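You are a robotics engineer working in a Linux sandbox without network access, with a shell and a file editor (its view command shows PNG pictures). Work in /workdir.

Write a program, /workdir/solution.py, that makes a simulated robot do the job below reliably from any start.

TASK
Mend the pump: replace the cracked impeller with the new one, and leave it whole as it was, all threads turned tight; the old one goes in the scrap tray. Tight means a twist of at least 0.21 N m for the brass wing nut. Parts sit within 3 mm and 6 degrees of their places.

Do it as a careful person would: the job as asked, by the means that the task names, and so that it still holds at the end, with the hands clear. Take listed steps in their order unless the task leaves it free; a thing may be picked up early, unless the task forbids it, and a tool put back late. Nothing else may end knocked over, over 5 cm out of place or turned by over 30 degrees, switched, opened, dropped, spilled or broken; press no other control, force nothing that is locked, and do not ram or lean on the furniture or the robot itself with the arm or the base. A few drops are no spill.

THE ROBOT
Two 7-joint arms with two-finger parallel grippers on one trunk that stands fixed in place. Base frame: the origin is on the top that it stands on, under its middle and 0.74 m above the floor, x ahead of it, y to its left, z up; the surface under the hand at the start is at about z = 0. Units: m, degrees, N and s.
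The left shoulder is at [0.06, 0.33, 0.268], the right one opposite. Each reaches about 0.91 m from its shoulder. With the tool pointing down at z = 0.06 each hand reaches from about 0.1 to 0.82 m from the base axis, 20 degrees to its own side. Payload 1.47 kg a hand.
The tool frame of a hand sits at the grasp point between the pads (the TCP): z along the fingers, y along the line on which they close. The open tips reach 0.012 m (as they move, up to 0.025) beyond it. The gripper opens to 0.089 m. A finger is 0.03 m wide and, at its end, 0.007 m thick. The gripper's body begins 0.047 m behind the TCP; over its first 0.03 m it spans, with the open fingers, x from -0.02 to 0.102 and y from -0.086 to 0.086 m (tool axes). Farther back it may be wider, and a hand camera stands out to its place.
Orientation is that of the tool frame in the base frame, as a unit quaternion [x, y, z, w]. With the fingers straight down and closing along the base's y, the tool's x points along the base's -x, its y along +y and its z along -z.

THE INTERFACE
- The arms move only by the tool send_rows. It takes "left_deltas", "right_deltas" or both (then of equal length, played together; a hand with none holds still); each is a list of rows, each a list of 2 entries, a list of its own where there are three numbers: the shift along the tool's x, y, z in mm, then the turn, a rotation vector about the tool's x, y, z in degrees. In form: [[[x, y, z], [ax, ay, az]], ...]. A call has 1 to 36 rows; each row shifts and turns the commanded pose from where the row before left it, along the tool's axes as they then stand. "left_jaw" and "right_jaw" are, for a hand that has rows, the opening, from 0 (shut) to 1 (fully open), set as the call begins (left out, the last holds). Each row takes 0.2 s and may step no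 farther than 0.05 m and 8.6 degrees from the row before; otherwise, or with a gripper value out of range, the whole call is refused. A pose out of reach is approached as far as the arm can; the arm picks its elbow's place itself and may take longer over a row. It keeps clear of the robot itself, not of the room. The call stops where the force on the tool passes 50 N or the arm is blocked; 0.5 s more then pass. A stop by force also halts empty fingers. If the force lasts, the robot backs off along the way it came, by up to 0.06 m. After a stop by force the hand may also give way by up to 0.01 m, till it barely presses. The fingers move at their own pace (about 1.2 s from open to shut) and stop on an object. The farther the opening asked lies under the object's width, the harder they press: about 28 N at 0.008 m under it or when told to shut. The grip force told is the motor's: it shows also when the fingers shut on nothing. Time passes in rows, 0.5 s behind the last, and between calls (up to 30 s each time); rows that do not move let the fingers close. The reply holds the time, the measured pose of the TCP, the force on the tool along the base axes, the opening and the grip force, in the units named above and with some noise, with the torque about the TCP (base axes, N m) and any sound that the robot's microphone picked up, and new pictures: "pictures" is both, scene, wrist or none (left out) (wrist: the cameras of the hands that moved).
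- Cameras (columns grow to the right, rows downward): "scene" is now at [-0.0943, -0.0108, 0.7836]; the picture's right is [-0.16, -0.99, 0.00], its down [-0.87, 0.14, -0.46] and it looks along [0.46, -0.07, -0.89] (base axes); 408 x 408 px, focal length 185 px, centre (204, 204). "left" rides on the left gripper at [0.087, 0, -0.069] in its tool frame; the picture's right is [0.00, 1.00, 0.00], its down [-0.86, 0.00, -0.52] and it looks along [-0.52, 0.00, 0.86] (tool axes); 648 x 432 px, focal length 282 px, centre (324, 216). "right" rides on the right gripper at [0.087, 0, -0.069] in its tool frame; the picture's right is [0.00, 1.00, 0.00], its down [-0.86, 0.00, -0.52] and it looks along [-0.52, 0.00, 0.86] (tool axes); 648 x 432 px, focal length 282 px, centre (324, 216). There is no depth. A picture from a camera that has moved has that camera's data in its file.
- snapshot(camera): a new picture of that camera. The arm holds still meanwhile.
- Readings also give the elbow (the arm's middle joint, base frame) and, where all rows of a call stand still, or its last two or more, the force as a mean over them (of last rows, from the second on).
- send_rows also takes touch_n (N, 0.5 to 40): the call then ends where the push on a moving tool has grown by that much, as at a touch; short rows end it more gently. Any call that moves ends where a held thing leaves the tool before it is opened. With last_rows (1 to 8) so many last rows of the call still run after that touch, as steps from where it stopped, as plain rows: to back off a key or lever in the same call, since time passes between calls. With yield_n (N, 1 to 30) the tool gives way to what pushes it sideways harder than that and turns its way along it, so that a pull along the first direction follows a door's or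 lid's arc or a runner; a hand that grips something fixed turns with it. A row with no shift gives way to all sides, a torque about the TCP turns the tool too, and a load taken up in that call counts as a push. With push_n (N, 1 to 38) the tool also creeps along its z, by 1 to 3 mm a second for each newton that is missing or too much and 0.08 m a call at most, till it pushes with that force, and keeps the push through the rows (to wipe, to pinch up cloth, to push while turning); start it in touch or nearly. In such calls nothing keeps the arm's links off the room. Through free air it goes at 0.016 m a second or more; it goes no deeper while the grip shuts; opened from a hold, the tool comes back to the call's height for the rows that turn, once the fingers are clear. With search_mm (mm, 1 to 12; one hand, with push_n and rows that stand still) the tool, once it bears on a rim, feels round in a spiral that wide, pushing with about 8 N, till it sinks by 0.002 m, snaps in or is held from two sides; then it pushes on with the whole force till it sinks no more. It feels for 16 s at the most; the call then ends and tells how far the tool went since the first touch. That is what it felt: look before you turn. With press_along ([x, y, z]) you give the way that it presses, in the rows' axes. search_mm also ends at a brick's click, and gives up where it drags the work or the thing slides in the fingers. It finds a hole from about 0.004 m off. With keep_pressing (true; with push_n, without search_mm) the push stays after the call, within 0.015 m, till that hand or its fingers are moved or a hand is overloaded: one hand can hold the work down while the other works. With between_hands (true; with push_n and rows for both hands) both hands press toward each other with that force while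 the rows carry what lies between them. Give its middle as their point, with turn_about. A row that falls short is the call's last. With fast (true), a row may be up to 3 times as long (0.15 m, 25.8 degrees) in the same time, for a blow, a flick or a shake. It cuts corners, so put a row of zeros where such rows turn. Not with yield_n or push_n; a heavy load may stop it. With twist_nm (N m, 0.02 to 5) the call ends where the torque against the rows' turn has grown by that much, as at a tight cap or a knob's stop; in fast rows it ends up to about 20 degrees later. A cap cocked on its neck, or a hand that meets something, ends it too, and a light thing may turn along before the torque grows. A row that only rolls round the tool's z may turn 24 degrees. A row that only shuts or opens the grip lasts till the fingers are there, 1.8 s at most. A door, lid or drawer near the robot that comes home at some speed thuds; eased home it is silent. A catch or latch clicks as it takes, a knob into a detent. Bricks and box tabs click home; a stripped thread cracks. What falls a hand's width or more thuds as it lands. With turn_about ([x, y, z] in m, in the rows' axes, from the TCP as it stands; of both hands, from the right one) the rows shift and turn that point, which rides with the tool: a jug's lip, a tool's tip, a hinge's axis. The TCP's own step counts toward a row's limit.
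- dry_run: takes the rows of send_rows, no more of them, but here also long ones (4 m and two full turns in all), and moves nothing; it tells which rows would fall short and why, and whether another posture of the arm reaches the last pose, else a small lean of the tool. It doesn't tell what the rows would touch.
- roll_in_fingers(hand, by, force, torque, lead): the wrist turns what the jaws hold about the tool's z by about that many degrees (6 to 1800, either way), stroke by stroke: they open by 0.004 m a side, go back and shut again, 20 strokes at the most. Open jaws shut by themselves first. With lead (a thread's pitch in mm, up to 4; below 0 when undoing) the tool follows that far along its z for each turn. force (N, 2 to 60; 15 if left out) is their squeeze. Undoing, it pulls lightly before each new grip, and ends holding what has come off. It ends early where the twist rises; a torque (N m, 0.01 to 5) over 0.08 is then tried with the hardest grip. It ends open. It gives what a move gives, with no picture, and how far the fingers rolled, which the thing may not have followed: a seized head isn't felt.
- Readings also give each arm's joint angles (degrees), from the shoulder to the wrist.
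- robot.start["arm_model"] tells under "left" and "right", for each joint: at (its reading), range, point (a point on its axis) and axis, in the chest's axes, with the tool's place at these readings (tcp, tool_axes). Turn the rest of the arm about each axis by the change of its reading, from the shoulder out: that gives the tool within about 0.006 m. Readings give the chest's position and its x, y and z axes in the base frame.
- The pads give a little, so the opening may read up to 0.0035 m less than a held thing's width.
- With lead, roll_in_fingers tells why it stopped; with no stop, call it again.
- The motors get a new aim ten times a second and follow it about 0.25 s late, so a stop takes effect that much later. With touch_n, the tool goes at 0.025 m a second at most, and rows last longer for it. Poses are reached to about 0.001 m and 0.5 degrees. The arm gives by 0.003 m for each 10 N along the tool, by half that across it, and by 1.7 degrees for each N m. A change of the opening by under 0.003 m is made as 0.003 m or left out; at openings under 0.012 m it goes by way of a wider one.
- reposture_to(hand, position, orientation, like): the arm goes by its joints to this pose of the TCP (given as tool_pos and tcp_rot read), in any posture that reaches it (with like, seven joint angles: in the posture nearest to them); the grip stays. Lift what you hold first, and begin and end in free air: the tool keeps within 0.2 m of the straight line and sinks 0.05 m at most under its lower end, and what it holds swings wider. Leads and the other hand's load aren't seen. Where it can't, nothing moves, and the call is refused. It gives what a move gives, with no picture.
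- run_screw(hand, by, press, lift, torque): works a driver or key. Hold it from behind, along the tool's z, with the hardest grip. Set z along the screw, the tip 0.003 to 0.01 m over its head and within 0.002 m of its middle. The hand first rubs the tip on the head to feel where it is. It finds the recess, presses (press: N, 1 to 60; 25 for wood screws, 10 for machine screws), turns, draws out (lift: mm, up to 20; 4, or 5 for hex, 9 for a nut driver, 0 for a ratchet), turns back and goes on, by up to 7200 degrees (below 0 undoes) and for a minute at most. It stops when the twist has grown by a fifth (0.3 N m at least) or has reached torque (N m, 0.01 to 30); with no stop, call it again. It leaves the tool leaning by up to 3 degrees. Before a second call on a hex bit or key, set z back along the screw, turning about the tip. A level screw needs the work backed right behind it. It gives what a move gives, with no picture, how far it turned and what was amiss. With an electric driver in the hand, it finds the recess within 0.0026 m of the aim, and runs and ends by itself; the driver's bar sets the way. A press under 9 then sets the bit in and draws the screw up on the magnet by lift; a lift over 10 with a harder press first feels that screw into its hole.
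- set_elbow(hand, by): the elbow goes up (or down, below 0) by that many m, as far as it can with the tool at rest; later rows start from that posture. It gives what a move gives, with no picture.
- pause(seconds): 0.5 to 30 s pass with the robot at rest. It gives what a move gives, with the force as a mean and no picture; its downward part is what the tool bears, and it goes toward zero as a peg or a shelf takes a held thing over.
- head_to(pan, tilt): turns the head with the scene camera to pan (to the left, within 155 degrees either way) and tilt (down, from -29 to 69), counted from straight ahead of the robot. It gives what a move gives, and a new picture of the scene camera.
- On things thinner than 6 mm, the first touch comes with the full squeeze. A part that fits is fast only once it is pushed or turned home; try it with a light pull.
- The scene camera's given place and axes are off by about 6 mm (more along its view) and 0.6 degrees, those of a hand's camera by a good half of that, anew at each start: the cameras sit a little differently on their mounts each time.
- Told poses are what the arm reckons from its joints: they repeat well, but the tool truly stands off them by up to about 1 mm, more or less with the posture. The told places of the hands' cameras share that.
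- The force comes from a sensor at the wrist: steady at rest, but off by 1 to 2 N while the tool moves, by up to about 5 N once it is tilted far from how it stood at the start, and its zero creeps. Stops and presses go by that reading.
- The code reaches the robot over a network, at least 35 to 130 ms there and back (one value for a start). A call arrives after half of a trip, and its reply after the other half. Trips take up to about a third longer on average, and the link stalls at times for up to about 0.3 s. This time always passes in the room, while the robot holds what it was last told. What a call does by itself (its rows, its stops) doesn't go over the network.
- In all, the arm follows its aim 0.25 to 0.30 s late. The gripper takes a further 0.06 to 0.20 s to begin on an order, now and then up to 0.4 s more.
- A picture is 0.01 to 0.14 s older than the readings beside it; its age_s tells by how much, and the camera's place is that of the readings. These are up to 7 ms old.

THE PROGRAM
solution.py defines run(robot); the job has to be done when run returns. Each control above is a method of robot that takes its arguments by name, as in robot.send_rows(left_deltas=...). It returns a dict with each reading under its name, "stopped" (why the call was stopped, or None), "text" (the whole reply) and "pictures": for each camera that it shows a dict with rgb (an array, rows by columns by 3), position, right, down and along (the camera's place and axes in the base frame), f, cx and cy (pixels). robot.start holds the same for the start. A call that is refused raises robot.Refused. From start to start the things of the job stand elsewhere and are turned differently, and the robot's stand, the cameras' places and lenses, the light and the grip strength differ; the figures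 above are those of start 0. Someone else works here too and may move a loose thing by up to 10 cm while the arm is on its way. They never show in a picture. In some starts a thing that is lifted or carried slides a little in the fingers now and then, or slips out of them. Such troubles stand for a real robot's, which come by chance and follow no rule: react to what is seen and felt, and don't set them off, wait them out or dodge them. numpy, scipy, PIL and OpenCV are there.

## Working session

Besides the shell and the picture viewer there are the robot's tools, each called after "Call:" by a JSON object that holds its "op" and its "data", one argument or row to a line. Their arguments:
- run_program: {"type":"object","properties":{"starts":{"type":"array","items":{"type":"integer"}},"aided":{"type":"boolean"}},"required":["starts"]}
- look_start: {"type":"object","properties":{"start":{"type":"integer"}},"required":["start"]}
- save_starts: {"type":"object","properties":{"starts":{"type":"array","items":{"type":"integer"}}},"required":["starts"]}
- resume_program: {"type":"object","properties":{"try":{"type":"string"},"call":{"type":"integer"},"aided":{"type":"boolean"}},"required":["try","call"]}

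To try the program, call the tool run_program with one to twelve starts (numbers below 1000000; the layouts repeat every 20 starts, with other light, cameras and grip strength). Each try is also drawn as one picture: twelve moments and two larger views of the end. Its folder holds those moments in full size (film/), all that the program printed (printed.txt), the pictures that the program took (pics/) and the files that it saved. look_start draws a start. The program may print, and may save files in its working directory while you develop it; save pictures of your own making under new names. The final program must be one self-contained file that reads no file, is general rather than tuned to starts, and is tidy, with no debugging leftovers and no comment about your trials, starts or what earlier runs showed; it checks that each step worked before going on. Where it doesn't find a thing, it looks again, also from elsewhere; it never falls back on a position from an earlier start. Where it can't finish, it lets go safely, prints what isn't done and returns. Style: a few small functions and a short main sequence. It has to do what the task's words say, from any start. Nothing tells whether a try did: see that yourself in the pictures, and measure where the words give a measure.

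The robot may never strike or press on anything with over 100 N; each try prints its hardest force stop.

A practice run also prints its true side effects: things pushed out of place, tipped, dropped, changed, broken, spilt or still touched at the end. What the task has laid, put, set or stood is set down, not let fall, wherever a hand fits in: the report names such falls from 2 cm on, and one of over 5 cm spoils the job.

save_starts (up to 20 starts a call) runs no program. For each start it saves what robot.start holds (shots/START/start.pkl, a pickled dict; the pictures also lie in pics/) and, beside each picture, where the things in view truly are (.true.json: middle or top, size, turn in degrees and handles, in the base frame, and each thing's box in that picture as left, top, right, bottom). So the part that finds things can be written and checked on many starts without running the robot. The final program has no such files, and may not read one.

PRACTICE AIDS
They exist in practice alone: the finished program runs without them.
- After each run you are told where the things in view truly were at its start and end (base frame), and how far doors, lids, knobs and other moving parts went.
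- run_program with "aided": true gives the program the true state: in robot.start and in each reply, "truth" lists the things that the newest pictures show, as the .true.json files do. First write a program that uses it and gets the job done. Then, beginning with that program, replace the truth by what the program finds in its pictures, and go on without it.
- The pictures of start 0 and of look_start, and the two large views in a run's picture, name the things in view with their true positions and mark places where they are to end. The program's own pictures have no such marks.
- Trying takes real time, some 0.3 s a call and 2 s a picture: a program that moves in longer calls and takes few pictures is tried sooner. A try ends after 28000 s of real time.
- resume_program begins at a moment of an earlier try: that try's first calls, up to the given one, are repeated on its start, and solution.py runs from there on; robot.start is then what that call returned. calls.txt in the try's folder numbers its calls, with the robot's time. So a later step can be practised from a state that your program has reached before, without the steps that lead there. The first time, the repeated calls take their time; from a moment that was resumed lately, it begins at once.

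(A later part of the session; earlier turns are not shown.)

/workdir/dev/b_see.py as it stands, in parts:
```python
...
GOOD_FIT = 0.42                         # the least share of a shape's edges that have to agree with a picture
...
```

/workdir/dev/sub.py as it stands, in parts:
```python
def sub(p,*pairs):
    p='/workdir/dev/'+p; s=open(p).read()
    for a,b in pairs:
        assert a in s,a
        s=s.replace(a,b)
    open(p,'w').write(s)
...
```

```bash
cd /workdir && cat mk.sh && wc -l dev/[a-f]_*.py dev/z_log.py && cat dev/a_geom.py dev/b_see.py
```

```text
#!/bin/bash
cd /workdir; cat dev/a_geom.py dev/b_see.py dev/c_hand.py dev/d_pump.py dev/e_bench.py dev/f_job.py > dev/sol.py
if [ "$1" = final ]; then cp dev/sol.py solution.py; else cat dev/sol.py $1 dev/z_log.py > solution.py; fi
python3 -m py_compile solution.py
  162 dev/a_geom.py
  129 dev/b_see.py
  121 dev/c_hand.py
  323 dev/d_job_v1.py
  353 dev/d_job_v2.py
   59 dev/d_pump.py
  201 dev/e_bench.py
  182 dev/f_job.py
   80 dev/z_log.py
 1610 total
"""Replace the pump's cracked impeller. The right hand looks and works; the left one holds the pump down.

Lengths are in mm and angles in degrees. A pose is a 4 x 4 matrix; a thing's own
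frame has its origin in the middle of its foot and z along its axis.
"""
from contextlib import contextmanager
from dataclasses import dataclass, replace
from itertools import chain

import cv2
import numpy as np
from numpy.linalg import inv, norm
from scipy.optimize import least_squares
from scipy.spatial import ConvexHull
from scipy.spatial.transform import Rotation


class Trouble(Exception):
    """A step did not work."""


def require(condition, complaint):
    if not condition:
        raise Trouble(complaint)


# ---------------------------------------------------------------- poses and shapes

def pose(at=(0, 0, 0), yaw=0.0, turn=(0, 0, 0)):
    matrix = np.eye(4)
    matrix[:3, :3] = cv2.Rodrigues(np.radians([0.0, 0.0, yaw]))[0] @ cv2.Rodrigues(np.radians(turn))[0]
    matrix[:3, 3] = at
    return matrix


DOWN = pose(turn=(0, 180, 0))


def nudge(step):
    """The pose of a step given as three shifts and a rotation vector."""
    return pose(step[:3], turn=step[3:6])


def raised(place, by):
    return pose((0, 0, by)) @ place


def apply(place, points):
    return np.asarray(points) @ place[:3, :3].T + place[:3, 3]


def yaw_of(place):
    """The heading, counted within the span through which the wrist can turn."""
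    return (np.degrees(np.arctan2(-place[0, 1], place[1, 1])) + 270) % 360 - 270


def tilt_of(place):
    return np.degrees(np.arccos(np.clip(place[2, 2], -1, 1)))


def apart(one, other):
    """The level distance between two poses."""
    return norm((one - other)[:2, 3])


def drum(*rings, y=0.0):
    """The corners of a round piece with the given (radius, height) rings."""
    angles = np.radians(np.arange(0, 360, 15))
    return np.array([(r * np.cos(a), y + r * np.sin(a), z) for r, z in rings for a in angles])


def block(xs, ys, zs):
    return np.array([(x, y, z) for x in xs for y in ys for z in zs], float)


class Shape:
    """A rigid thing made of convex pieces, with sample points along its edges."""

    def __init__(self, *pieces):
        self.pieces, self.planes, samples = pieces, [], []
        for piece in pieces:
            hull = ConvexHull(piece)
            normals = hull.equations[:, :3]
            self.planes.append(np.unique(hull.equations.round(5), axis=0))
            for (face, corner), other in np.ndenumerate(hull.neighbors):
                if face < other and normals[face] @ normals[other] < 0.999:
                    a, b = piece[np.delete(hull.simplices[face], corner)]
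                    count = int(np.clip(norm(b - a) / 1.5, 1, 30))
                    samples += [(a + (b - a) * (n + 0.5) / count, (b - a) / norm(b - a),
                                 normals[face], normals[other]) for n in range(count)]
        self.points, self.ways, *self.normals = np.array(samples).transpose(1, 0, 2)

    def hides(self, points, eye):
        hidden = np.zeros(len(points), bool)
        for planes in self.planes:
            slope = (eye - points) @ planes[:, :3].T + 1e-9
            crossing = -(points @ planes[:, :3].T + planes[:, 3] + 0.02) / slope
            hidden |= np.where(slope < 0, crossing, 0).max(1) < np.where(slope > 0, crossing, 1).min(1)
        return hidden

    def edges(self, eye):
        """Points and directions of the outlines and creases that show from the eye."""
        one, other = (((eye - self.points) * n).sum(1) > 0 for n in self.normals)
        shown = (one != other) | (one & ((self.normals[0] * self.normals[1]).sum(1) < 0.8))
        shown[shown] = ~self.hides(self.points[shown], eye)
        return self.points[shown], self.ways[shown]


# ---------------------------------------------------------------- the pump and its parts

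BOARD = 9.0                 # thickness of the work board
PLATE = 66.0                # the motor's plate over its foot; the pump's frame lies on this plate
STUDS = (-47.0, 47.0)       # along the pump's y
PITCH = 1.0
TIGHT = 0.38                # N m, safely over the 0.21 that is asked for
TRAY_FLOOR = 4.0

WING = ((7, 2.5), (12, 5.5), (16, 13), (15.4, 20.6), (11, 20.6), (7, 12))
NUT = Shape(drum((8.5, 0), (8.5, 11.8)), drum((3.4, -0.05), (3.4, 11.85)),
            *[np.array([(side * r, y, z) for r, z in WING for y in (-1.8, 1.8)]) for side in (-1, 1)])
IMPELLER = Shape(drum((20, 0), (20, 3.2)), drum((7.5, 1), (7.5, 28)), drum((3.2, -0.05), (3.2, 28.05)),
                 block((-19.4, 19.4), (-1.2, 1.2), (1, 14.5)), block((-1.2, 1.2), (-19.4, 19.4), (1, 14.5)))
CAP = Shape(drum((21, 43.9), (21, 45)), block((-18.6, 18.6), (-5.9, 5.9), (44, 61.3)))
HOUSING = Shape(*CAP.pieces, drum((29, 0), (29, 41), (26, 44)), block((-3, 3), (-40, 40), (0, 43.9)),
                drum((10, -50), (10, 50))[:, [2, 0, 1]] + (0, 0, 20),
                *[drum((9, 0), (9, 44), y=y) for y in STUDS],
                *[drum((3.8, -0.05), (3.8, 44.05), y=y) for y in STUDS])
FOOT = Shape(block((-50, 50), (-75, 75), (-PLATE, 20 - PLATE)))
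MOTOR = Shape(*FOOT.pieces, drum((34, -7.8), (34, 0)), block((-10.5, 10.5), (-56, 56), (-7.7, -0.1)),
              *[drum((3, -1), (3, 56), y=y) for y in STUDS])
PUMP = Shape(*MOTOR.pieces, *HOUSING.pieces)


@dataclass(eq=False)
class Part:
    name: str
    shape: Shape
    colour: str
    painted: Shape              # as much of the shape as has that colour
    seat: np.ndarray            # its pose in the pump's frame
    entry: float                # this far over the seat it meets the end of its stud or shaft
    period: int                 # it is as good as it was after this turn
    grip_period: int            # it can be gripped the same way after this turn
    grip_height: float          # of the TCP over its foot
    grip_width: float
    loose: bool = False         # whether it is known to be off the pump
    place: np.ndarray = None    # where it was last


def wing_nut(y):
    return Part("wing nut", NUT, "brass", NUT, pose((0, y, 44)), entry=13,
                period=180, grip_period=180, grip_height=28.5, grip_width=17)


def impeller(name, colour, loose):
    return Part(name, IMPELLER, colour, IMPELLER, pose((0, 0, 3)), entry=23,
                period=90, grip_period=15, grip_height=41.5, grip_width=15, loose=loose)


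def housing():
    return Part("housing", HOUSING, "blue", CAP, pose(), entry=57,
                period=360, grip_period=180, grip_height=72.5, grip_width=12)

# ---------------------------------------------------------------- seeing

COLOURS = {  # hue, its tolerance, least and most saturation, least value
    "green": (125, 50, 0.1, 0.75, 0.08), "blue": (213, 22, 0.36, 1, 0.1), "red": (358, 14, 0.35, 1, 0.12),
    "brass": (46, 12, 0.66, 1, 0.1), "brown": (30, 12, 0.35, 0.9, 0.08), "white": (0, 180, 0, 0.2, 0.3)}
GOOD_FIT = 0.42                         # the least share of a shape's edges that have to agree with a picture
LEVEL = (5, 5, 0.01, 0.01, 0.01, 10)    # how a thing that rests on a level top can be off: shifts and turns


def finger_shape(width):
    return Shape(*[block((-17, 17), (side * (width / 2 - 0.7), side * (width / 2 + thick)), (-55, end))
                   for side in (-1, 1) for thick, end in ((9, 26), (16, 6), (40, -15))])


class View:
    """A picture with its camera's pose and the things known to stand in the way."""

    def __init__(self, picture, mount=np.eye(4), screens=()):
        self.rgb = picture["rgb"].astype(np.float32)
        self.tone = cv2.GaussianBlur(np.sqrt(self.rgb + 8), (0, 0), 0.7)
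        self.focal, self.centre = picture["f"], np.array([picture["cx"], picture["cy"]]) - 0.5
        told = pose(np.array(picture["position"]) * 1000)
        told[:3, :3] = np.c_[picture["right"], picture["down"], picture["along"]]
        self.camera, self.screens = told @ mount, list(screens)

    def pixels(self, place, points):
        local = apply(inv(self.camera) @ place, points)
        return self.focal * local[..., :2] / np.maximum(local[..., 2:], 1) + self.centre

    def on_level(self, pixels, height):
        """Where the rays through the pixels meet a level plane."""
        flat = (np.atleast_2d(pixels) - self.centre) / self.focal
        rays = np.c_[flat, np.ones(len(flat))] @ self.camera[:3, :3].T
        return self.camera[:3, 3] + rays * (height - self.camera[2, 3]) / np.minimum(rays[:, 2:], -0.01)

    def mask(self, colour):
        hue, tolerance, least, most, dim = COLOURS[colour]
        smooth = cv2.GaussianBlur(self.rgb / 255, (0, 0), 0.8)
        h, s, v = cv2.split(cv2.cvtColor(smooth, cv2.COLOR_RGB2HSV))
        greenish = smooth @ (-1, 2, -1) > 0.065 * smooth.sum(2)
        mask = (abs((h - hue + 180) % 360 - 180) <= tolerance) & (s >= least) & (s <= most) & (v > dim)
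        return (mask & ~greenish if colour == "white" else mask).astype(np.uint8)

    def blobs(self, colour, height, least, most):
        """(middle, outline) of each patch of the colour whose length at that height lies in the range."""
        mask = cv2.morphologyEx(self.mask(colour), cv2.MORPH_CLOSE, np.ones((5, 5), np.uint8))
        found = []
        for contour in sorted(cv2.findContours(mask, cv2.RETR_EXTERNAL, cv2.CHAIN_APPROX_SIMPLE)[0],
                              key=cv2.contourArea, reverse=True):
            outline = cv2.convexHull(contour)[:, 0]
            middle, sides, _ = cv2.minAreaRect(self.on_level(outline, height)[:, :2].astype(np.float32))
            if least <= max(sides) <= most and min(sides) > 0.25 * max(sides):
                found.append((np.array(middle), outline))
        return found

    def match(self, shape, place, reach):
        """For each edge point that shows: the nearest strong edge of the picture, its normal and strength."""
        points, ways = shape.edges((inv(place) @ self.camera)[:3, 3])
        shown = (abs(self.pixels(place, points) - self.centre) < self.centre - reach).all(1)
        for screen, at in self.screens:
            shown &= ~screen.hides(apply(inv(at) @ place, points), (inv(at) @ self.camera)[:3, 3])
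        if shown.sum() < 20:
            return shape.points[:1], np.zeros((1, 2)), np.zeros((1, 2)), np.zeros(1)
        points, ways = points[shown], ways[shown]
        spots = self.pixels(place, points)
        across = (self.pixels(place, points + 0.1 * ways) - spots)[:, ::-1] * (-1, 1)
        across /= norm(across, axis=1, keepdims=True) + 1e-9
        steps = np.arange(-reach - 0.5, reach + 0.6, 0.25)
        probes = (spots[:, None] + steps[:, None] * across[:, None]).astype(np.float32)
        lines = cv2.remap(self.tone, probes, None, cv2.INTER_CUBIC)
        slope = norm(lines[:, 4:] - lines[:, :-4], axis=2)
        peaks, steps = slope[:, 1:-1] * (slope[:, 1:-1] >= np.maximum(slope[:, :-2], slope[:, 2:])), steps[3:-3]
        best = (np.sqrt(peaks) * np.exp(-(steps / reach) ** 2)).argmax(1)
        strength = np.clip(peaks[np.arange(len(best)), best] / 0.7 - 0.3, 0, 1)
        return points, spots + steps[best, None] * across, across, strength


def fit_edges(views, shape, placing, spread, reaches):
    """Find the numbers q that lay the shape, at placing(view, q), onto the pictures' edges.

    Gives q, whose likely size is spread, and the share of the edges that then agree."""
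    q, stiffness = np.zeros(len(spread)), np.array(spread, float) ** -2
    for reach in reaches:
        matches = [view.match(shape, placing(view, q), reach) for view in views]

        def misses(trial):
            return np.concatenate([((view.pixels(placing(view, trial), points) - spots) * across).sum(1)
                                   for view, (points, spots, across, _) in zip(views, matches)])

        strength, miss, step = np.concatenate([m[3] for m in matches]), misses(q), 0 * q
        slopes = np.array([(misses(q + 0.01 * unit) - miss) / 0.01 for unit in np.eye(len(q))])
        for _ in range(6):
            weighted = slopes * strength / (1 + (4 * (miss + step @ slopes) / reach) ** 2)
            step = -np.linalg.solve(weighted @ slopes.T + np.diag(stiffness), weighted @ miss + stiffness * q)
        q = q + step
    return q, np.mean(strength * np.exp(-misses(q) ** 2))


def locate(view, shape, guesses, spread=LEVEL, axes=np.eye(4)):
    """The best-fitting pose near any of the guesses, and its score. spread counts along the given axes."""
    def refined(guess, reaches):
        frame = axes.copy()
        frame[:3, 3] = apply(guess, shape.points.mean(0))
        local = inv(frame) @ guess
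        q, score = fit_edges([view], shape, lambda _, q: frame @ nudge(q) @ local, spread, reaches)
        return frame @ nudge(q) @ local, score

    rough = sorted((refined(guess, (6, 4, 3)) for guess in guesses), key=lambda fit: -fit[1])
    return max((refined(place, (3, 2, 2)) for place, _ in rough[:4]), key=lambda fit: fit[1])


def bounds(pixels):
    return np.array([pixels.min(0), pixels.max(0)])


def onto_outline(view, shape, place, outline):
    """Slide a pose sideways till the shape's image is centred on the outline."""
    for _ in range(2):
        middles = [bounds(view.pixels(place, shape.points)).mean(0), bounds(outline).mean(0)]
        now, wanted = view.on_level(middles, apply(place, shape.points)[:, 2].mean())
        place = pose(wanted - now) @ place
    return place


def spins(place, period):
    """The pose turned in steps to either side, by a quarter turn at most."""
    return [place @ pose(yaw=yaw) for yaw in range(-90, 90, 15) if -period <= 2 * yaw < period]
```

```bash
cd /workdir && cat dev/c_hand.py dev/d_pump.py
```

```text
# ---------------------------------------------------------------- moving

STILL = [[0, 0, 0], [0, 0, 0]]
WIDE = 89.0                 # the jaws' full opening
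TIPS = 25.0                 # the nearly shut fingertips reach this far beyond the TCP
CLEAR = 152.0               # whatever is higher than this passes over the pump


def rows_between(start, goal, step):
    """Rows that shift and lean the tool from one pose to the other and then roll it."""
    roll = yaw_of(start) - yaw_of(goal)
    roll *= abs(roll) > 4
    change = inv(start) @ goal @ pose(yaw=-roll)
    shift, turn = change[:3, 3], Rotation.from_matrix(change[:3, :3]).as_rotvec(degrees=True)
    count = int(max(min(norm(shift) / step, 20), norm(shift) / 48, norm(turn) / 8)) + 1
    rows = [[(shift / count @ pose(turn=turn * n / count)[:3, :3]).tolist(), (turn / count).tolist()]
            for n in range(count)]
    return rows + screw_rows(roll, pitch=0)


def screw_rows(angle, pitch=PITCH):
    count = int(np.ceil(abs(angle) / 22.6))
    return [[[0, 0, pitch * angle / 360 / count], [0, 0, angle / count]] for _ in range(count)]


def forward(by):
    return [[[0, 0, by], [0, 0, 0]]]


class Hand:
    """One arm, with its latest readings and what it holds."""

    def __init__(self, robot, side):
        self.robot, self.side = robot, side
        self.mount, self.zero, self.strain = np.eye(4), np.zeros(6), np.zeros(3)
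        self.held, self.grasp = None, None
        self.read(robot.start)

    def read(self, reply):
        self.tool = pose(np.array(reply[f"{self.side}_tool_pos"]) * 1000)
        self.tool[:3, :3] = Rotation.from_quat(reply[f"{self.side}_tcp_rot"]).as_matrix()
        self.load = np.r_[reply[f"{self.side}_wrist_force"], reply[f"{self.side}_moment"]] - self.zero
        self.width = reply[f"{self.side}_width"] * 1000
        return reply["stopped"]

    def tare(self):
        self.zero, self.load, self.strain = self.zero + self.load, np.zeros(6), np.zeros(3)

    def send(self, rows, opening=None, **options):
        if opening is not None:
            options[f"{self.side}_jaw"] = min(opening / WIDE, 1.0)
        return self.read(self.robot.send_rows(**{f"{self.side}_deltas": rows}, **options))

    def jaws(self, opening):
        self.send([STILL], opening)

    def move(self, goal, opening=None):
        stopped = self.send(rows_between(self.tool, goal, 30) + [STILL], opening)
        require(not stopped and norm((self.tool - goal)[:3, 3]) < 15, stopped or "a place is out of reach")

    def feel(self, goal, force):
        """Go slowly toward the goal. True if something stops the tool on the way."""
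        return bool(self.send(rows_between(self.tool, goal, min(force, 5)) + [STILL], touch_n=force))

    def travel(self, goal, opening=None):
        """Go up, over everything on the board, and warily down to the goal."""
        hanging = TIPS if self.held is None else max(TIPS, apply(self.grasp, self.held.shape.points)[:, 2].max())
        far = apart(self.tool, goal) > 12 or abs(yaw_of(self.tool) - yaw_of(goal)) > 25
        height = CLEAR + hanging if far else self.tool[2, 3]
        if self.tool[2, 3] < height - 3:
            self.move(raised(self.tool, height - self.tool[2, 3]))
        over = max(height - goal[2, 3], 0)
        self.move(raised(goal, over), opening)
        require(over < 3 or not self.feel(goal, 8), "something is in the hand's way")

    def reposture(self, goal, joints):
        """Go to the goal with the arm's joints near the given angles."""
        self.move(raised(self.tool, goal[2, 3] - self.tool[2, 3]))
        self.read(self.robot.reposture_to(hand=self.side, position=(goal[:3, 3] / 1000).tolist(), like=joints,
                                          orientation=Rotation.from_matrix(goal[:3, :3]).as_quat().tolist()))

    def shift(self, by):
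        """Shift the aim along the base's axes and rest long enough for a steady force."""
        aim = self.tool[:3, 3] + self.strain + by
        stopped = self.send([[(np.array(by) @ self.tool[:3, :3]).tolist(), [0, 0, 0]], STILL, STILL])
        self.strain = np.zeros(3) if stopped else aim - self.tool[:3, 3]
        return stopped

    def settle(self, goal):
        """Work off what the arm is left off its goal, and count forces from there."""
        for _ in range(4):
            if norm((goal - self.tool)[:3, 3] * (1, 1, 0.4)) > 0.55:
                self.shift(0.6 * (goal - self.tool)[:3, 3])
        self.tare()

    def press(self, height, limit):
        """Push or pull the TCP to a height, giving way sideways. False if the force reaches the limit first."""
        way = np.sign(height - self.tool[2, 3])
        for _ in range(60):
            left, spare = way * (height - self.tool[2, 3]), limit + way * self.load[2]
            aside = np.clip(0.12 * self.load[:2], -0.8, 0.8)
            if left < 0.3 or spare < 0 or self.shift((*aside, way * np.clip(min(left, 0.3 * spare), 0.7, 2.5))):
                break
        return way * (height - self.tool[2, 3]) < 0.3

    def ease(self):
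        """Take back what the arm has given under a push or pull."""
        if norm(self.load[:3]) > 4:
            self.shift(np.clip(-self.strain, -28, 28))

    def release(self):
        self.ease()
        self.held = None
        self.jaws(self.width + 14)
        self.feel(raised(self.tool, 35), 10)

    def look(self):
        picture = self.robot.snapshot(camera=self.side)["pictures"][self.side]
        return View(picture, self.mount, [(finger_shape(self.width), self.tool)])


# ---------------------------------------------------------------- finding the pump

def spot_cap(view):
    """Where the pump's blue cap shows in front of the green board, or None."""
    for _, board in view.blobs("green", BOARD, 250, 900):
        for middle, outline in view.blobs("blue", BOARD + PLATE + 52, 15, 75):
            if cv2.pointPolygonTest(board, outline.mean(0).tolist(), True) > -2:
                return middle
    return None


def find_pump(hand):
    """Look at the pump from several sides: this gives its pose and how the camera sits on the hand."""
    spot = spot_cap(View(hand.robot.snapshot(camera="scene")["pictures"]["scene"]))
    for y in (0, 150, -150):
        if spot is None:
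            hand.travel(pose((280, y, 330)) @ DOWN)
            spot = spot_cap(hand.look())
    require(spot is not None, "the pump is not to be seen")
    views, outlines = [], []
    for aside, height, yaw in ((0, 270, 0), (-60, 190, 0), (60, 190, 0), (0, 190, -90), (-50, 190, -180),
                               (50, 250, -135)):
        hand.travel(pose((spot[0], spot[1] + aside, height), yaw) @ DOWN, WIDE)
        views.append(hand.look())
        blobs = views[-1].blobs("blue", BOARD + PLATE + 52, 30, 75)
        outlines += [(views[-1], outline) for middle, outline in blobs if norm(middle - spot) < 70][:1]
    require(len(outlines) > 1, "the pump's cap is not to be seen")
    return calibrate(views, outlines, pose((*spot, BOARD + PLATE)))


def calibrate(views, outlines, guess):
    """Fit the camera's mount (six numbers) and the pump's pose (three) to the cap's outlines, then to all edges."""
    spread = np.array([4, 4, 4, 0.5, 0.5, 0.5, 20, 20, 10])

    def pump_at(q):
        return guess @ pose((q[6], q[7], 0), q[8])

    def placing(view, q):
        return view.camera @ inv(view.camera @ nudge(q)) @ pump_at(q)

    def from_outlines(yaw):
        start = np.r_[np.zeros(8), yaw]

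        def misses(q):
            edges = [bounds(view.pixels(placing(view, q), CAP.points)) - bounds(seen) for view, seen in outlines]
            return np.r_[np.ravel(edges), 2 * (q - start) / np.r_[spread[:8], 0.1]]

        return least_squares(misses, start, loss="soft_l1")

    def from_edges(start):
        q, score = fit_edges(views, PUMP, lambda view, q: placing(view, start + q), spread, (8, 6, 4, 3, 2, 2))
        return start + q, score

    rough = sorted((from_outlines(yaw) for yaw in range(-90, 90, 10)), key=lambda fit: fit.cost)
    q, score = max((from_edges(fit.x) for fit in rough[:4]), key=lambda fit: fit[1])
    require(score > GOOD_FIT, "the pump does not look as it should")
    return pump_at(q), nudge(q)
```

```bash
cd /workdir && cat dev/e_bench.py
```

```text
# ---------------------------------------------------------------- finding and handling parts

SHOULDER = np.array([60.0, -330.0])     # the right one
ASIDES = (-80, 60, -220)                # where along the board the overviews are taken
HAND_BOXES = (((70, 0, -100), (33, 15, 52)), ((0, 0, -135), (40, 54, 75)),      # middles and half sizes
              ((0, 0, -55), (18, 72, 30)), ((0, 0, 0), (16, 32, 25)))


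class Bench:
    """The board with the pump on it, as the working hand finds it."""

    def __init__(self, robot):
        self.hand, self.helper = Hand(robot, "right"), Hand(robot, "left")
        self.pump, self.heading = None, 0

    def room(self, tool):
        """How far the hand stays from the pump, from what stands behind the board and from the robot."""
        behind = block((180,), range(-320, 321, 20), range(-40, 200, 40))
        other_arm = drum((95, 50), (95, 150), (95, 250)) + (*SHOULDER * (1, -1), 0)
        points = apply(inv(tool), np.vstack([apply(self.pump, np.vstack([PUMP.points[::8], behind])), other_arm]))
        gaps = [norm(np.maximum(abs(points - middle) - half, 0), axis=1).min() for middle, half in HAND_BOXES]
        wrist = apply(tool, (0, 0, -247))[:2]
        return min(*gaps, (norm(wrist - SHOULDER) - 160) / 4)

    def overview(self, aside=ASIDES[0]):
        self.hand.travel(pose(self.pump[:3, 3] + (-60, aside, 200)) @ DOWN, None if self.hand.held else WIDE)
        return self.hand.look()

    def free_place(self, part):
        """A bare spot of the board with room for the part and the hand, off the way of the helping hand."""
        view, cell = self.overview(), 4
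        grid = np.moveaxis(np.mgrid[-200:200:cell, -360:360:cell, -PLATE:1 - PLATE][..., 0], 0, -1)
        bare = cv2.remap(cv2.medianBlur(view.mask("green"), 5), view.pixels(self.pump, grid).astype(np.float32),
                         None, cv2.INTER_NEAREST)
        footprint = np.zeros((31, 31), np.uint8)
        footprint[tuple((15 + part.shape.points[:, :2] / cell).round().astype(int).T)] = 1
        margin = cv2.erode(cv2.distanceTransform(bare, cv2.DIST_L2, 5) * cell, footprint)
        reach = norm(apply(self.pump, grid)[..., :2] - SHOULDER, axis=2)
        in_the_way = (abs(grid[..., 0]) < 60) & (grid[..., 1] > 0) & (part.shape is HOUSING)
        usable = (margin >= 8) & (reach > 260) & (reach < 640) & ~in_the_way
        merit = np.minimum(margin, 28) - 0.05 * norm(grid[..., :2], axis=2)
        for spot in grid[usable][np.argsort(-merit[usable])]:
            if self.room(raised(self.pump @ pose(spot), part.grip_height) @ DOWN) > 18:
                return self.pump @ pose(spot)
        raise Trouble(f"there is no room for the {part.name}")

    def find_tray(self):
        for aside in ASIDES:
            for middle, _ in self.overview(aside).blobs("red", BOARD + 18, 85, 130):
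                return pose((*middle, BOARD + TRAY_FLOOR))
        raise Trouble("the scrap tray is not to be seen")

    def see_pump(self, view, guesses, spread=(1, 1, 0.01, 0.01, 0.01, 0.05)):
        """Bring the pose of the pump, whole or opened, up to date. False if it does not show."""
        place, score = max((locate(view, shape, guesses, spread) for shape in (PUMP, MOTOR)), key=lambda fit: fit[1])
        if score > GOOD_FIT:
            self.pump = place
        return score > GOOD_FIT

    def follow_pump(self):
        """Find the pump anew by its wooden foot."""
        for aside in ASIDES:
            view = self.overview(aside)
            guesses = [onto_outline(view, FOOT, place, outline) for place in spins(self.pump, 180)
                       for _, outline in view.blobs("brown", BOARD + 20, 120, 200)[:2]]
            if self.see_pump(view, [self.pump] + guesses, LEVEL):
                return
        raise Trouble("the pump is not to be seen")

    def on_pump(self, part):
        """Look whether the part sits on its stud or shaft, at any height, and note its pose."""
        for yaw in () if part.loose else (0, -170):
            self.hand.travel(raised(self.seat(part), part.grip_height + part.entry + 22) @ pose(yaw=yaw) @ DOWN, 60)
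            view = self.hand.look()
            require(self.see_pump(view, [self.pump]), "the pump is not where it was")
            guesses = [place for height in np.arange(0, part.entry, 4)
                       for place in spins(raised(self.seat(part), height), part.period)]
            place, score = locate(view, part.shape, guesses, (0.1, 0.1, 3, 0.01, 0.01, 10))
            if score > GOOD_FIT:
                part.place = place
                return True
        return False

    def seat(self, part):
        return self.pump @ part.seat

    def seated(self, part):
        return self.on_pump(part) and (part.place - self.seat(part))[2, 3] < 1.8

    def grip_pose(self, part, place):
        """The handiest of the tool's poses that grip the part at a place."""
        tips = raised(place, part.grip_height - TIPS)
        tools = [tips @ pose((0, 0, lean / 4), yaw, (0, lean, 0)) @ raised(DOWN, TIPS)
                 for yaw in range(0, 360, part.grip_period) for lean in (0, 12, 24)]

        def merit(tool):
            awkward = abs(yaw_of(tool) - part.loose * self.heading) / 50 + tilt_of(tool @ DOWN) / 3
            return part.loose * min(self.room(tool), 12) - awkward

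        return max((tool for tool in tools if -255 < yaw_of(tool) < 15), key=merit)

    def sightings(self, view, part, near):
        """Poses and scores of the patches on the board that may be the part, the nearest first."""
        size, level = np.ptp(part.painted.points, axis=0).max(), BOARD + part.painted.points[:, 2].mean()
        patches = view.blobs(part.colour, level, 0.5 * size, 1.8 * size)
        for middle, outline in sorted(patches, key=lambda patch: norm(patch[0] - near[:2, 3]))[:10]:
            spot, eye = apply(inv(self.pump), [(*middle, level), view.camera[:3, 3]])
            if (abs(spot[:2]) < (185, 400)).all() and not PUMP.hides(spot[None], eye)[0]:
                guesses = spins(pose((*middle, BOARD), yaw_of(near)), part.period)
                yield locate(view, part.shape, [onto_outline(view, part.painted, g, outline) for g in guesses])

    def guesses(self, part):
        """Where to look for a loose part: where it was left, then wherever something like it shows."""
        if part.place is not None and part.place[2, 3] < PLATE:
            yield part.place
        for aside in ASIDES:
            fits = self.sightings(self.overview(aside), part, self.pump if part.place is None else part.place)
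            yield from (place for place, score in sorted(fits, key=lambda fit: -fit[1])[:3] if score > 0.3)

    def find(self, part):
        """Find a loose part and measure its pose from close by."""
        for guess in self.guesses(part):
            tool = raised(self.grip_pose(replace(part, loose=True), guess), 35)
            if self.room(tool) > 3:
                self.hand.travel(tool, 60)
                view = self.hand.look()
                for place, score in chain([locate(view, part.shape, [guess])], self.sightings(view, part, guess)):
                    if score > GOOD_FIT and apart(place, guess) < 25:
                        part.place, part.loose = place, True
                        return
        raise Trouble(f"the {part.name} is not to be seen")

    def grip(self, part):
        hand, tool = self.hand, self.grip_pose(part, part.place)
        hand.travel(tool, part.grip_width + 14)
        hand.settle(tool)
        hand.jaws(0)
        require(abs(hand.width - part.grip_width) < 3, f"the fingers missed the {part.name}")
        hand.held, hand.grasp = part, inv(hand.tool) @ part.place

    def see_grasp(self, view):
        """Measure how the part sits in the fingers now. False if that is not clear."""
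        hand, part = self.hand, self.hand.held
        require(hand.width > 2, f"the {part.name} slipped out")
        slides = [pose((0, 0, z), turn=(0, lean, 0)) for z in (-3, 0, 3, 6) for lean in (-8, 0, 8)]
        (place, score), (slid, slid_score) = (
            locate(view, part.shape, [spun for slide in group for spun in spins(hand.tool @ slide @ hand.grasp, 45)],
                   spread, hand.tool)
            for group, spread in (([pose()], (2, 0.3, 0.1, 0.01, 0.2, 10)), (slides, (3, 0.3, 3, 0.01, 5, 10))))
        if slid_score > score + 0.05:
            place, score = slid, slid_score
        if score > GOOD_FIT:
            hand.grasp = inv(hand.tool) @ place
            view.screens.append((part.shape, place))
        return score > GOOD_FIT

    def tool_for(self, place):
        """The handiest of the tool's poses that stand the held part on a place."""
        tools = [place @ pose(yaw=yaw) @ inv(self.hand.grasp) for yaw in range(0, 360, self.hand.held.period)]
        return min(tools, key=lambda tool: abs(yaw_of(tool) + 35))

    def set_down(self, place, leeway=7):
        hand, part = self.hand, self.hand.held
        hand.travel(raised(self.tool_for(place), 35))
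        self.see_grasp(hand.look())
        require(hand.feel(raised(self.tool_for(place), -14), 3), f"nothing bears the {part.name}")
        require((hand.tool @ hand.grasp - place)[2, 3] < leeway, f"something lies under the {part.name}")
        hand.release()
        part.place, part.loose = place, True

    def slip_on(self, part, force):
        """Fetch a loose part and slip it over the end of its stud or shaft."""
        hand = self.hand
        self.find(part)
        self.grip(part)
        part.loose = False
        for aside in ((0, 0), (1, 0), (-1, 0), (0, 1), (0, -1), (2, 0), (-2, 0)):
            hand.travel(raised(self.tool_for(self.seat(part)), part.entry + 10))
            view = hand.look()
            require(self.see_grasp(view), f"the {part.name} has shifted in the fingers")
            require(self.see_pump(view, [self.pump]), "the pump is not where it was")
            home = self.tool_for(self.seat(part)) @ pose((*aside, 0))
            if not hand.feel(raised(home, part.entry + 2), 4):
                hand.settle(raised(home, part.entry + 2))
                if hand.press(home[2, 3] + part.entry - 4, force):
                    return
                hand.ease()
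        raise Trouble(f"the {part.name} does not go on")

    def free_hand(self):
        """End with the working hand empty and clear: what it holds is set down, or left where it sticks."""
        hand, part = self.hand, self.hand.held
        hand.ease()
        hand.send([STILL] * 5)
        if part and hand.width <= 2:
            part.place = pose((*hand.tool[:2, 3], BOARD), yaw_of(hand.tool @ hand.grasp))
        elif part and not hand.feel(raised(hand.tool, part.entry + 10), 6):
            return self.set_down(self.free_place(part), leeway=35)
        hand.release()
```

```bash
cd /workdir && cat dev/f_job.py dev/z_log.py
```

```text
# ---------------------------------------------------------------- the steps

HELPER_REST = pose((370, 500, 380), -90) @ DOWN
HARDEST = 44.0              # N, the most that a hand pushes or pulls


def get_ready(bench):
    """Give both wrists room to turn, and find the pump."""
    bench.helper.reposture(HELPER_REST, [-5, -26, -12, 116, -5, 89, 75])
    bench.hand.reposture(pose((330, -170, 370)) @ DOWN, [25, -25, 10, 115, 5, 88, -140])
    bench.pump, bench.hand.mount = find_pump(bench.hand)


def strokes(bench, nut, end):
    """Grip the nut on its stud again and again; each time, yield the turn that takes the hand to the end heading."""
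    hand, yaw = bench.hand, (yaw_of(nut.place) + 175) % 180 - 175
    height = (nut.place - bench.seat(nut))[2, 3]
    for stroke in range(24):
        tool = pose(raised(bench.seat(nut), max(height, 0) + nut.grip_height)[:3, 3], yaw) @ DOWN
        (hand.move if stroke else hand.travel)(tool, 42)
        hand.settle(tool)
        hand.jaws(0)
        require(abs(hand.width - nut.grip_width) < 5, "the fingers missed the wing nut")
        yield yaw - end
        hand.jaws(42)
        height += (yaw_of(hand.tool) - yaw) / 360 * PITCH
        yaw = yaw_of(hand.tool) + (180 if end else -180)


def unscrew(bench, nut):
    """Undo the nut by half turns, with a light pull after each, till it comes off in the fingers."""
    hand = bench.hand
    for turn in strokes(bench, nut, end=0):
        hand.send(screw_rows(turn) + forward(-2.5) + [STILL] * 2)
        if hand.load[2] > -3 and hand.press(hand.tool[2, 3] + 9, 6):
            hand.held, hand.grasp = nut, inv(raised(DOWN, nut.grip_height))
            return
    raise Trouble("the wing nut does not come off")


def tighten(bench, nut):
    """Run the nut down by half turns, then turn it by small steps till the twist is enough."""
    hand = bench.hand
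    for turn in strokes(bench, nut, end=-180):
        if hand.send(forward(1) + screw_rows(turn) + [STILL], twist_nm=0.15) or hand.load[5] > 0.1:
            twists = [0, 0]
            while np.mean(twists[-2:]) < TIGHT and len(twists) < 26:
                hand.send(screw_rows(3) + [STILL] * 2)
                twists.append(hand.load[5])
            if np.mean(twists[-2:]) >= TIGHT:
                return hand.release()
    raise Trouble("the wing nut does not get tight")


@contextmanager
def pump_held_down(bench):
    """The helping hand comes in at a slant, takes the near stud by its root and leans on the pump."""
    helper = bench.helper
    hold = bench.pump @ pose((0, STUDS[1] + 3, 2), -90, (0, -50, 0)) @ DOWN @ pose((-15, 0, -TIPS))
    before = hold @ pose((0, 0, -60))
    helper.move(pose((0, 40, 90)) @ before, 30)
    try:
        helper.move(before)
        require(not helper.feel(raised(hold, 2), 8), "something is in the helping hand's way")
        helper.settle(hold)
        helper.jaws(0)
        require(not helper.press(hold[2, 3] - 8, 30), "the helping hand finds no hold on the pump")
        yield
    finally:
        bench.hand.ease()
        helper.ease()
        helper.jaws(30)
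        for place in (before, pose((0, 40, 90)) @ before, HELPER_REST):
            helper.move(place)


def remove_nut(bench, nut):
    spot = bench.free_place(nut)
    if bench.on_pump(nut):
        unscrew(bench, nut)
        bench.set_down(spot)
    bench.find(nut)


def remove_housing(bench, part):
    hand, spot = bench.hand, bench.free_place(part)
    if bench.on_pump(part):
        bench.grip(part)
        require(not hand.feel(raised(hand.tool, part.entry + 8), 10), "the housing does not come off")
        bench.set_down(spot)
    bench.find(part)


def scrap_impeller(bench, old):
    hand = bench.hand
    if bench.on_pump(old):
        with pump_held_down(bench):
            bench.grip(old)
            require(hand.press(hand.tool[2, 3] + old.entry + 4, HARDEST) and hand.load[2] > -6, "the impeller sticks")
    else:
        bench.find(old)
        bench.grip(old)
    bench.set_down(bench.find_tray())
    bench.find(old)
    require(apart(old.place, bench.find_tray()) < 40, "the impeller is not in the tray")


def fit_impeller(bench, new):
    hand = bench.hand
    if bench.on_pump(new):
        bench.grip(new)
    else:
        bench.slip_on(new, HARDEST)
    home = bench.tool_for(bench.seat(new))[2, 3]
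    hand.press(min(home + 2, hand.tool[2, 3]), HARDEST)
    hand.press(home - 4, min(hand.load[2] + 10, HARDEST))
    hand.release()
    require(bench.seated(new), "the new impeller is not home")


def fit_housing(bench, part):
    hand = bench.hand
    if bench.on_pump(part):
        bench.grip(part)
    else:
        bench.slip_on(part, 8)
    home = bench.tool_for(bench.seat(part))
    hand.feel(raised(home, 2), 5)
    hand.press(home[2, 3] - 3, 8)
    hand.release()
    require(bench.seated(part), "the housing is not home")


def fit_nut(bench, nut):
    hand = bench.hand
    if not bench.on_pump(nut):
        bench.slip_on(nut, 6)
        hand.press(hand.tool[2, 3] - nut.entry, 2.5)
        hand.release()
        require(bench.on_pump(nut), "the wing nut is not on its stud")
    tighten(bench, nut)
    if not bench.seated(nut):
        unscrew(bench, nut)
        raise Trouble("the wing nut is not home")


def persist(bench, step, *parts):
    """Do a step; after a setback free the hand, look afresh and come from another side. False if nothing helps."""
    for attempt, heading in enumerate((0, 0, -90, -180, 0)):
        bench.heading = heading
        try:
            if attempt and bench.pump is not None:
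                bench.free_hand()
                bench.follow_pump()
            step(bench, *parts)
            return True
        except (Trouble, bench.hand.robot.Refused) as trouble:
            print(f"Setback: {trouble}")
    return False


def run(robot):
    bench, cover = Bench(robot), housing()
    right_nut, left_nut = (wing_nut(y) for y in STUDS)
    plan = [("find the pump", get_ready),
            ("take off the right wing nut", remove_nut, right_nut),
            ("take off the left wing nut", remove_nut, left_nut),
            ("lift off the housing", remove_housing, cover),
            ("put the cracked impeller in the tray", scrap_impeller, impeller("cracked impeller", "brown", False)),
            ("fit the new impeller", fit_impeller, impeller("new impeller", "white", True)),
            ("put the housing back", fit_housing, cover),
            ("tighten the right wing nut", fit_nut, right_nut),
            ("tighten the left wing nut", fit_nut, left_nut),
            ("take the hand clear", Bench.overview)]
    for done, (_, step, *parts) in enumerate(plan):
        if not persist(bench, step, *parts):
            persist(bench, Bench.free_hand)
            print("Not done:", "; ".join(entry[0] for entry in plan[done:]))
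            return
    print("The pump is mended and the cracked impeller is in the scrap tray.")


# ======== DEV LOGGING
import pickle as _pk, sys as _sys, traceback as _tb, types as _ty
np.set_printoptions(suppress=True, precision=2, linewidth=200)
_S = dict(n=0, f=None, depth=0)
def _w(*a):
    if _S['f'] is None: _S['f'] = open('log.txt', 'w')
    print(*a, file=_S['f'], flush=True)
def _fmt(x):
    if isinstance(x, np.ndarray) and x.shape == (4, 4):
        t = tilt_of(x)
        return '<%.1f %.1f %.1f y%.1f t%.1f>' % (*x[:3, 3], yaw_of(x), t)
    if isinstance(x, Part): return x.name
    if isinstance(x, (float, np.floating)): return '%.2f' % x
    if isinstance(x, tuple): return '(' + ', '.join(map(_fmt, x)) + ')'
    if isinstance(x, (str, int, bool, np.bool_)) or x is None: return str(x)[:90]
    return '.'
class _Robot:
    def __init__(s, r): s._r = r; s.start = r.start; s.Refused = r.Refused
    def __getattr__(s, k):
        def f(**kw):
            r = getattr(s._r, k)(**kw); _S['n'] += 1; _S['last'] = r
            h = 'left' if 'left_deltas' in kw or kw.get('hand') == 'left' else 'right'
            if h + '_tool_pos' in r:
                T = pose(np.array(r[h + '_tool_pos']) * 1000); T[:3, :3] = Rotation.from_quat(r[h + '_tcp_rot']).as_matrix()
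                ex = [l[:160] for l in r['text'].split('\n') if not l.startswith(('left_', 'right_', 'chest', 'head', 't:', 'right joints', 'left joints'))]
                if h == 'right' and abs(r['left_wrist_force'][2]) > 7: ex = ['L', *r['left_wrist_force']] + ex
                _w('      #%d t%.0f %s' % (_S['n'], r['t'], 'L' * (h == 'left') + _sys._getframe(2).f_code.co_name), _fmt(T @ DOWN), 'F', *r[h + '_wrist_force'], 'Mz', r[h + '_moment'][2], 'w%.1f' % (r[h + '_width'] * 1000), 'g%.0f' % r[h + '_grasp_force'], 'e%.0f' % (r[h + '_elbow'][2] * 1000), 'q%.0f' % r[h + '_joint angles'][6], *ex)
            elif k == 'dry_run': _w('      dry', r['text'][:200])
            return r
        return f
def _wrap(owner, name):
    fn = getattr(owner, name) if owner else globals()[name]
    def g(*a, **k):
        if name != 'locate': _w(' ' * _S['depth'] + '>', name, '#%d' % _S['n'], *[_fmt(x) for x in a])
        _S['depth'] += 1
        try: r = fn(*a, **k)
        except Exception as e:
            _w(' ' * _S['depth'] + '!!', name, repr(e)[:200]); raise
        finally: _S['depth'] -= 1
        if name == 'locate': _w(' ' * _S['depth'] + '= locate', [n for n, v in globals().items() if v is a[1]][:1], len(a[2]), _fmt(a[2][0]), '->', _fmt(r))
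        elif r is not None and _fmt(r) != '.': _w(' ' * _S['depth'] + '=', name, _fmt(r))
        return r
    if owner: setattr(owner, name, g)
    else: globals()[name] = g
_look = Hand.look
def _look2(s):
    v = _look(s); r = _S['last']
    tr = [t for t in r.get('truth', []) if 'tilt' in t and t['name'].split()[-1] in ('nut', 'impeller', 'housing', 'tray')]
    p = dict(r['pictures'][s.side]); p['rgb'] = cv2.imencode('.png', p['rgb'])[1]
    _pk.dump(dict(pic=p, tool=s.tool, width=s.width, mount=s.mount, truth=r.get('truth'), held=s.held and s.held.name, grasp=s.grasp, by=_sys._getframe(1).f_code.co_name, pump=getattr(_S.get('bench'), 'pump', None)), open('v%04d.pkl' % _S['n'], 'wb'))
    now = ['%s %s y%.0f t%.0f' % (t['name'], [round(c * 1000) for c in t['centre']], t['yaw'], t['tilt']) for t in tr]
    _w('    LOOK v%04d' % _S['n'], '; '.join(x for x in now if x not in _S.get('tr', []))); _S['tr'] = now
    return v
Hand.look = _look2
_init = Bench.__init__
def _init2(s, *a): _S['bench'] = s; _init(s, *a)
Bench.__init__ = _init2
_QUIET = set('require apart forward seat strokes persist contextmanager replace room grip_pose sightings guesses patches tool_for pose nudge raised apply yaw_of tilt_of drum block wing_nut impeller housing finger_shape fit_edges bounds onto_outline spins rows_between screw_rows run dataclass least_squares'.split()) | set(globals().get('_MORE_QUIET', ()))
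for _k, _v in list(vars(Bench).items()):
    if isinstance(_v, _ty.FunctionType) and _k[0] != '_' and _k not in _QUIET: _wrap(Bench, _k)
for _k, _v in list(globals().items()):
    if isinstance(_v, _ty.FunctionType) and _k[0] != '_' and _k not in _QUIET: _wrap(None, _k)
def _resume(robot, folder, call):
    import glob
    d = _pk.load(open([f for f in sorted(glob.glob('/workdir/runs/%s/v*.pkl' % folder)) if int(f[-8:-4]) <= call][-1], 'rb'))
    return d
_run = run
def run(robot):
    try: _run(_Robot(robot))
    except Exception:
        _w(_tb.format_exc()); print(_tb.format_exc()[-200:])
        b = _S.get('bench')
        if b:
            b.hand.look(); b.hand.held = None
            try:
                b.hand.jaws(40)
                for a in (-80, 60): b.overview(a)
            except Exception: pass
```

```bash
cd /workdir && mkdir -p dev/old && mv dev/d_job_v1.py dev/d_job_v2.py dev/old/ && python3 - <<'E'
import sys; sys.path.insert(0,'dev')
from sub import *
import inspect; print(inspect.getsource(sub))
E
cat lg.sh; cat sec.sh; cat slides.py; cat st.py; cat dev/x4.py | head -40; nproc
```

```text
def sub(p,*pairs):
    p='/workdir/dev/'+p; s=open(p).read()
    for a,b in pairs:
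        assert a in s,a
        s=s.replace(a,b)
    open(p,'w').write(s)

#!/bin/bash
# lg.sh run startpattern nth lines
awk -v p="$2" -v n="${3:-1}" -v m="${4:-30}" '$0~p{c++} c>=n && k++<m' runs/$1*/log.txt | grep -v '^ *> \(check\|see_pump\|overv\|release\)' | sed 's/^ *//; s/ e[0-9]* q-*[0-9]*//; s/ t[0-9]* / /; s/stopped in row \([0-9]*\) (right hand): the \([a-z]*\).*/STOP\1 \2/; s/brass wing //g' | cut -c1-${5:-130}
#!/bin/bash
# sec.sh run pattern nth lines
awk -v p="$2" -v n="${3:-1}" -v m="${4:-30}" '$0~p{c++} c>=n && k++<m' runs/$1/log.txt | sed 's/^ *//' | cut -c1-${5:-150}
import re,sys,glob,numpy as np
for f in sorted(sum([glob.glob('/workdir/runs/%s*/log.txt'%a) for a in sys.argv[1:]],[])):
    L=open(f).read().split('\n'); out=[]
    for i,l in enumerate(L):
        if '> check_grasp' in l:
            for m in L[i+1:i+4]:
                if '= locate' in m and 'PUMP' not in m and 'MOTOR' not in m:
                    a,b=[np.array([float(x) for x in re.findall(r'-?\d+\.\d',p)]) for p in re.findall(r'<([^>]*)>',m)]
                    d=b-a; sc=float(m[-5:-1])
                    out.append('.' if abs(d[:3]).max()<1.2 and abs(d[4])<1.5 and sc>0.55 else '[%s %s %s %.2f]'%(l.split()[2],m.split("'")[1][:3],d.round(1).tolist(),sc))
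    print(f.split('/')[-2],''.join(out))
import sys,pickle,glob,numpy as np
d=pickle.load(open([f for f in sorted(glob.glob('/workdir/runs/%s/v*.pkl' % sys.argv[1])) if int(f[-8:-4]) <= int(sys.argv[2])][-1],'rb'))
print('_PUMP=np.array(%s)\n_MOUNT=np.array(%s)'%(d['pump'].round(6).tolist(),d['mount'].round(6).tolist()))

def run(robot):
    hand = Hand(robot, "right")
    get_ready(robot, hand)
    pump, hand.mount = find_pump(hand)
    bench = Bench(hand, pump)
    nut = wing_nut()
    bench.see_on_pump(nut, (0, -47, NUT_SEAT), PUMP)
    tool = pose((bench.pump @ pose((0, -47, NUT_SEAT + nut.grip_height)))[:3, 3], -90) @ DOWN
    hand.travel(raised(tool, 25), 42); hand.move(tool, step=6); hand.settle(tool); hand.tare(); hand.jaws(0)
    def sweep(step, n, lim):
        out = []
        for _ in range(n):
            hand.send(screw_rows(step) + [STILL] * 2); out.append('%.0f:%.2f' % (yaw_of(hand.tool), hand.load[5]))
            if hand.load[5] > lim: break
        hand.look(); _w('SWEEP', *out, [(t['name'][-5:], t['yaw']) for t in _S['last']['truth'] if t['name'][-3:] in ('nut', 'tor')])
    sweep(-2, 18, 9); sweep(2, 50, 0.3); sweep(-2, 32, 9); sweep(2, 55, 1.5)
    hand.jaws(42); hand.move(raised(hand.tool, 40))
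2
```

```bash
cd /workdir && python3 - <<'E'
import sys; sys.path.insert(0,'dev')
from sub import *
sub('e_bench.py',("""            if score > GOOD_FIT:
                part.place = place
                return True""","""            if score > SURE_FIT:
                part.place = place
                return True"""))
sub('b_see.py',("""LEVEL = (5""","""SURE_FIT = 0.55                         # the same in front of the pump, whose own edges agree with many of them
LEVEL = (5"""))
E
./mk.sh
```

```text
(no output)
```

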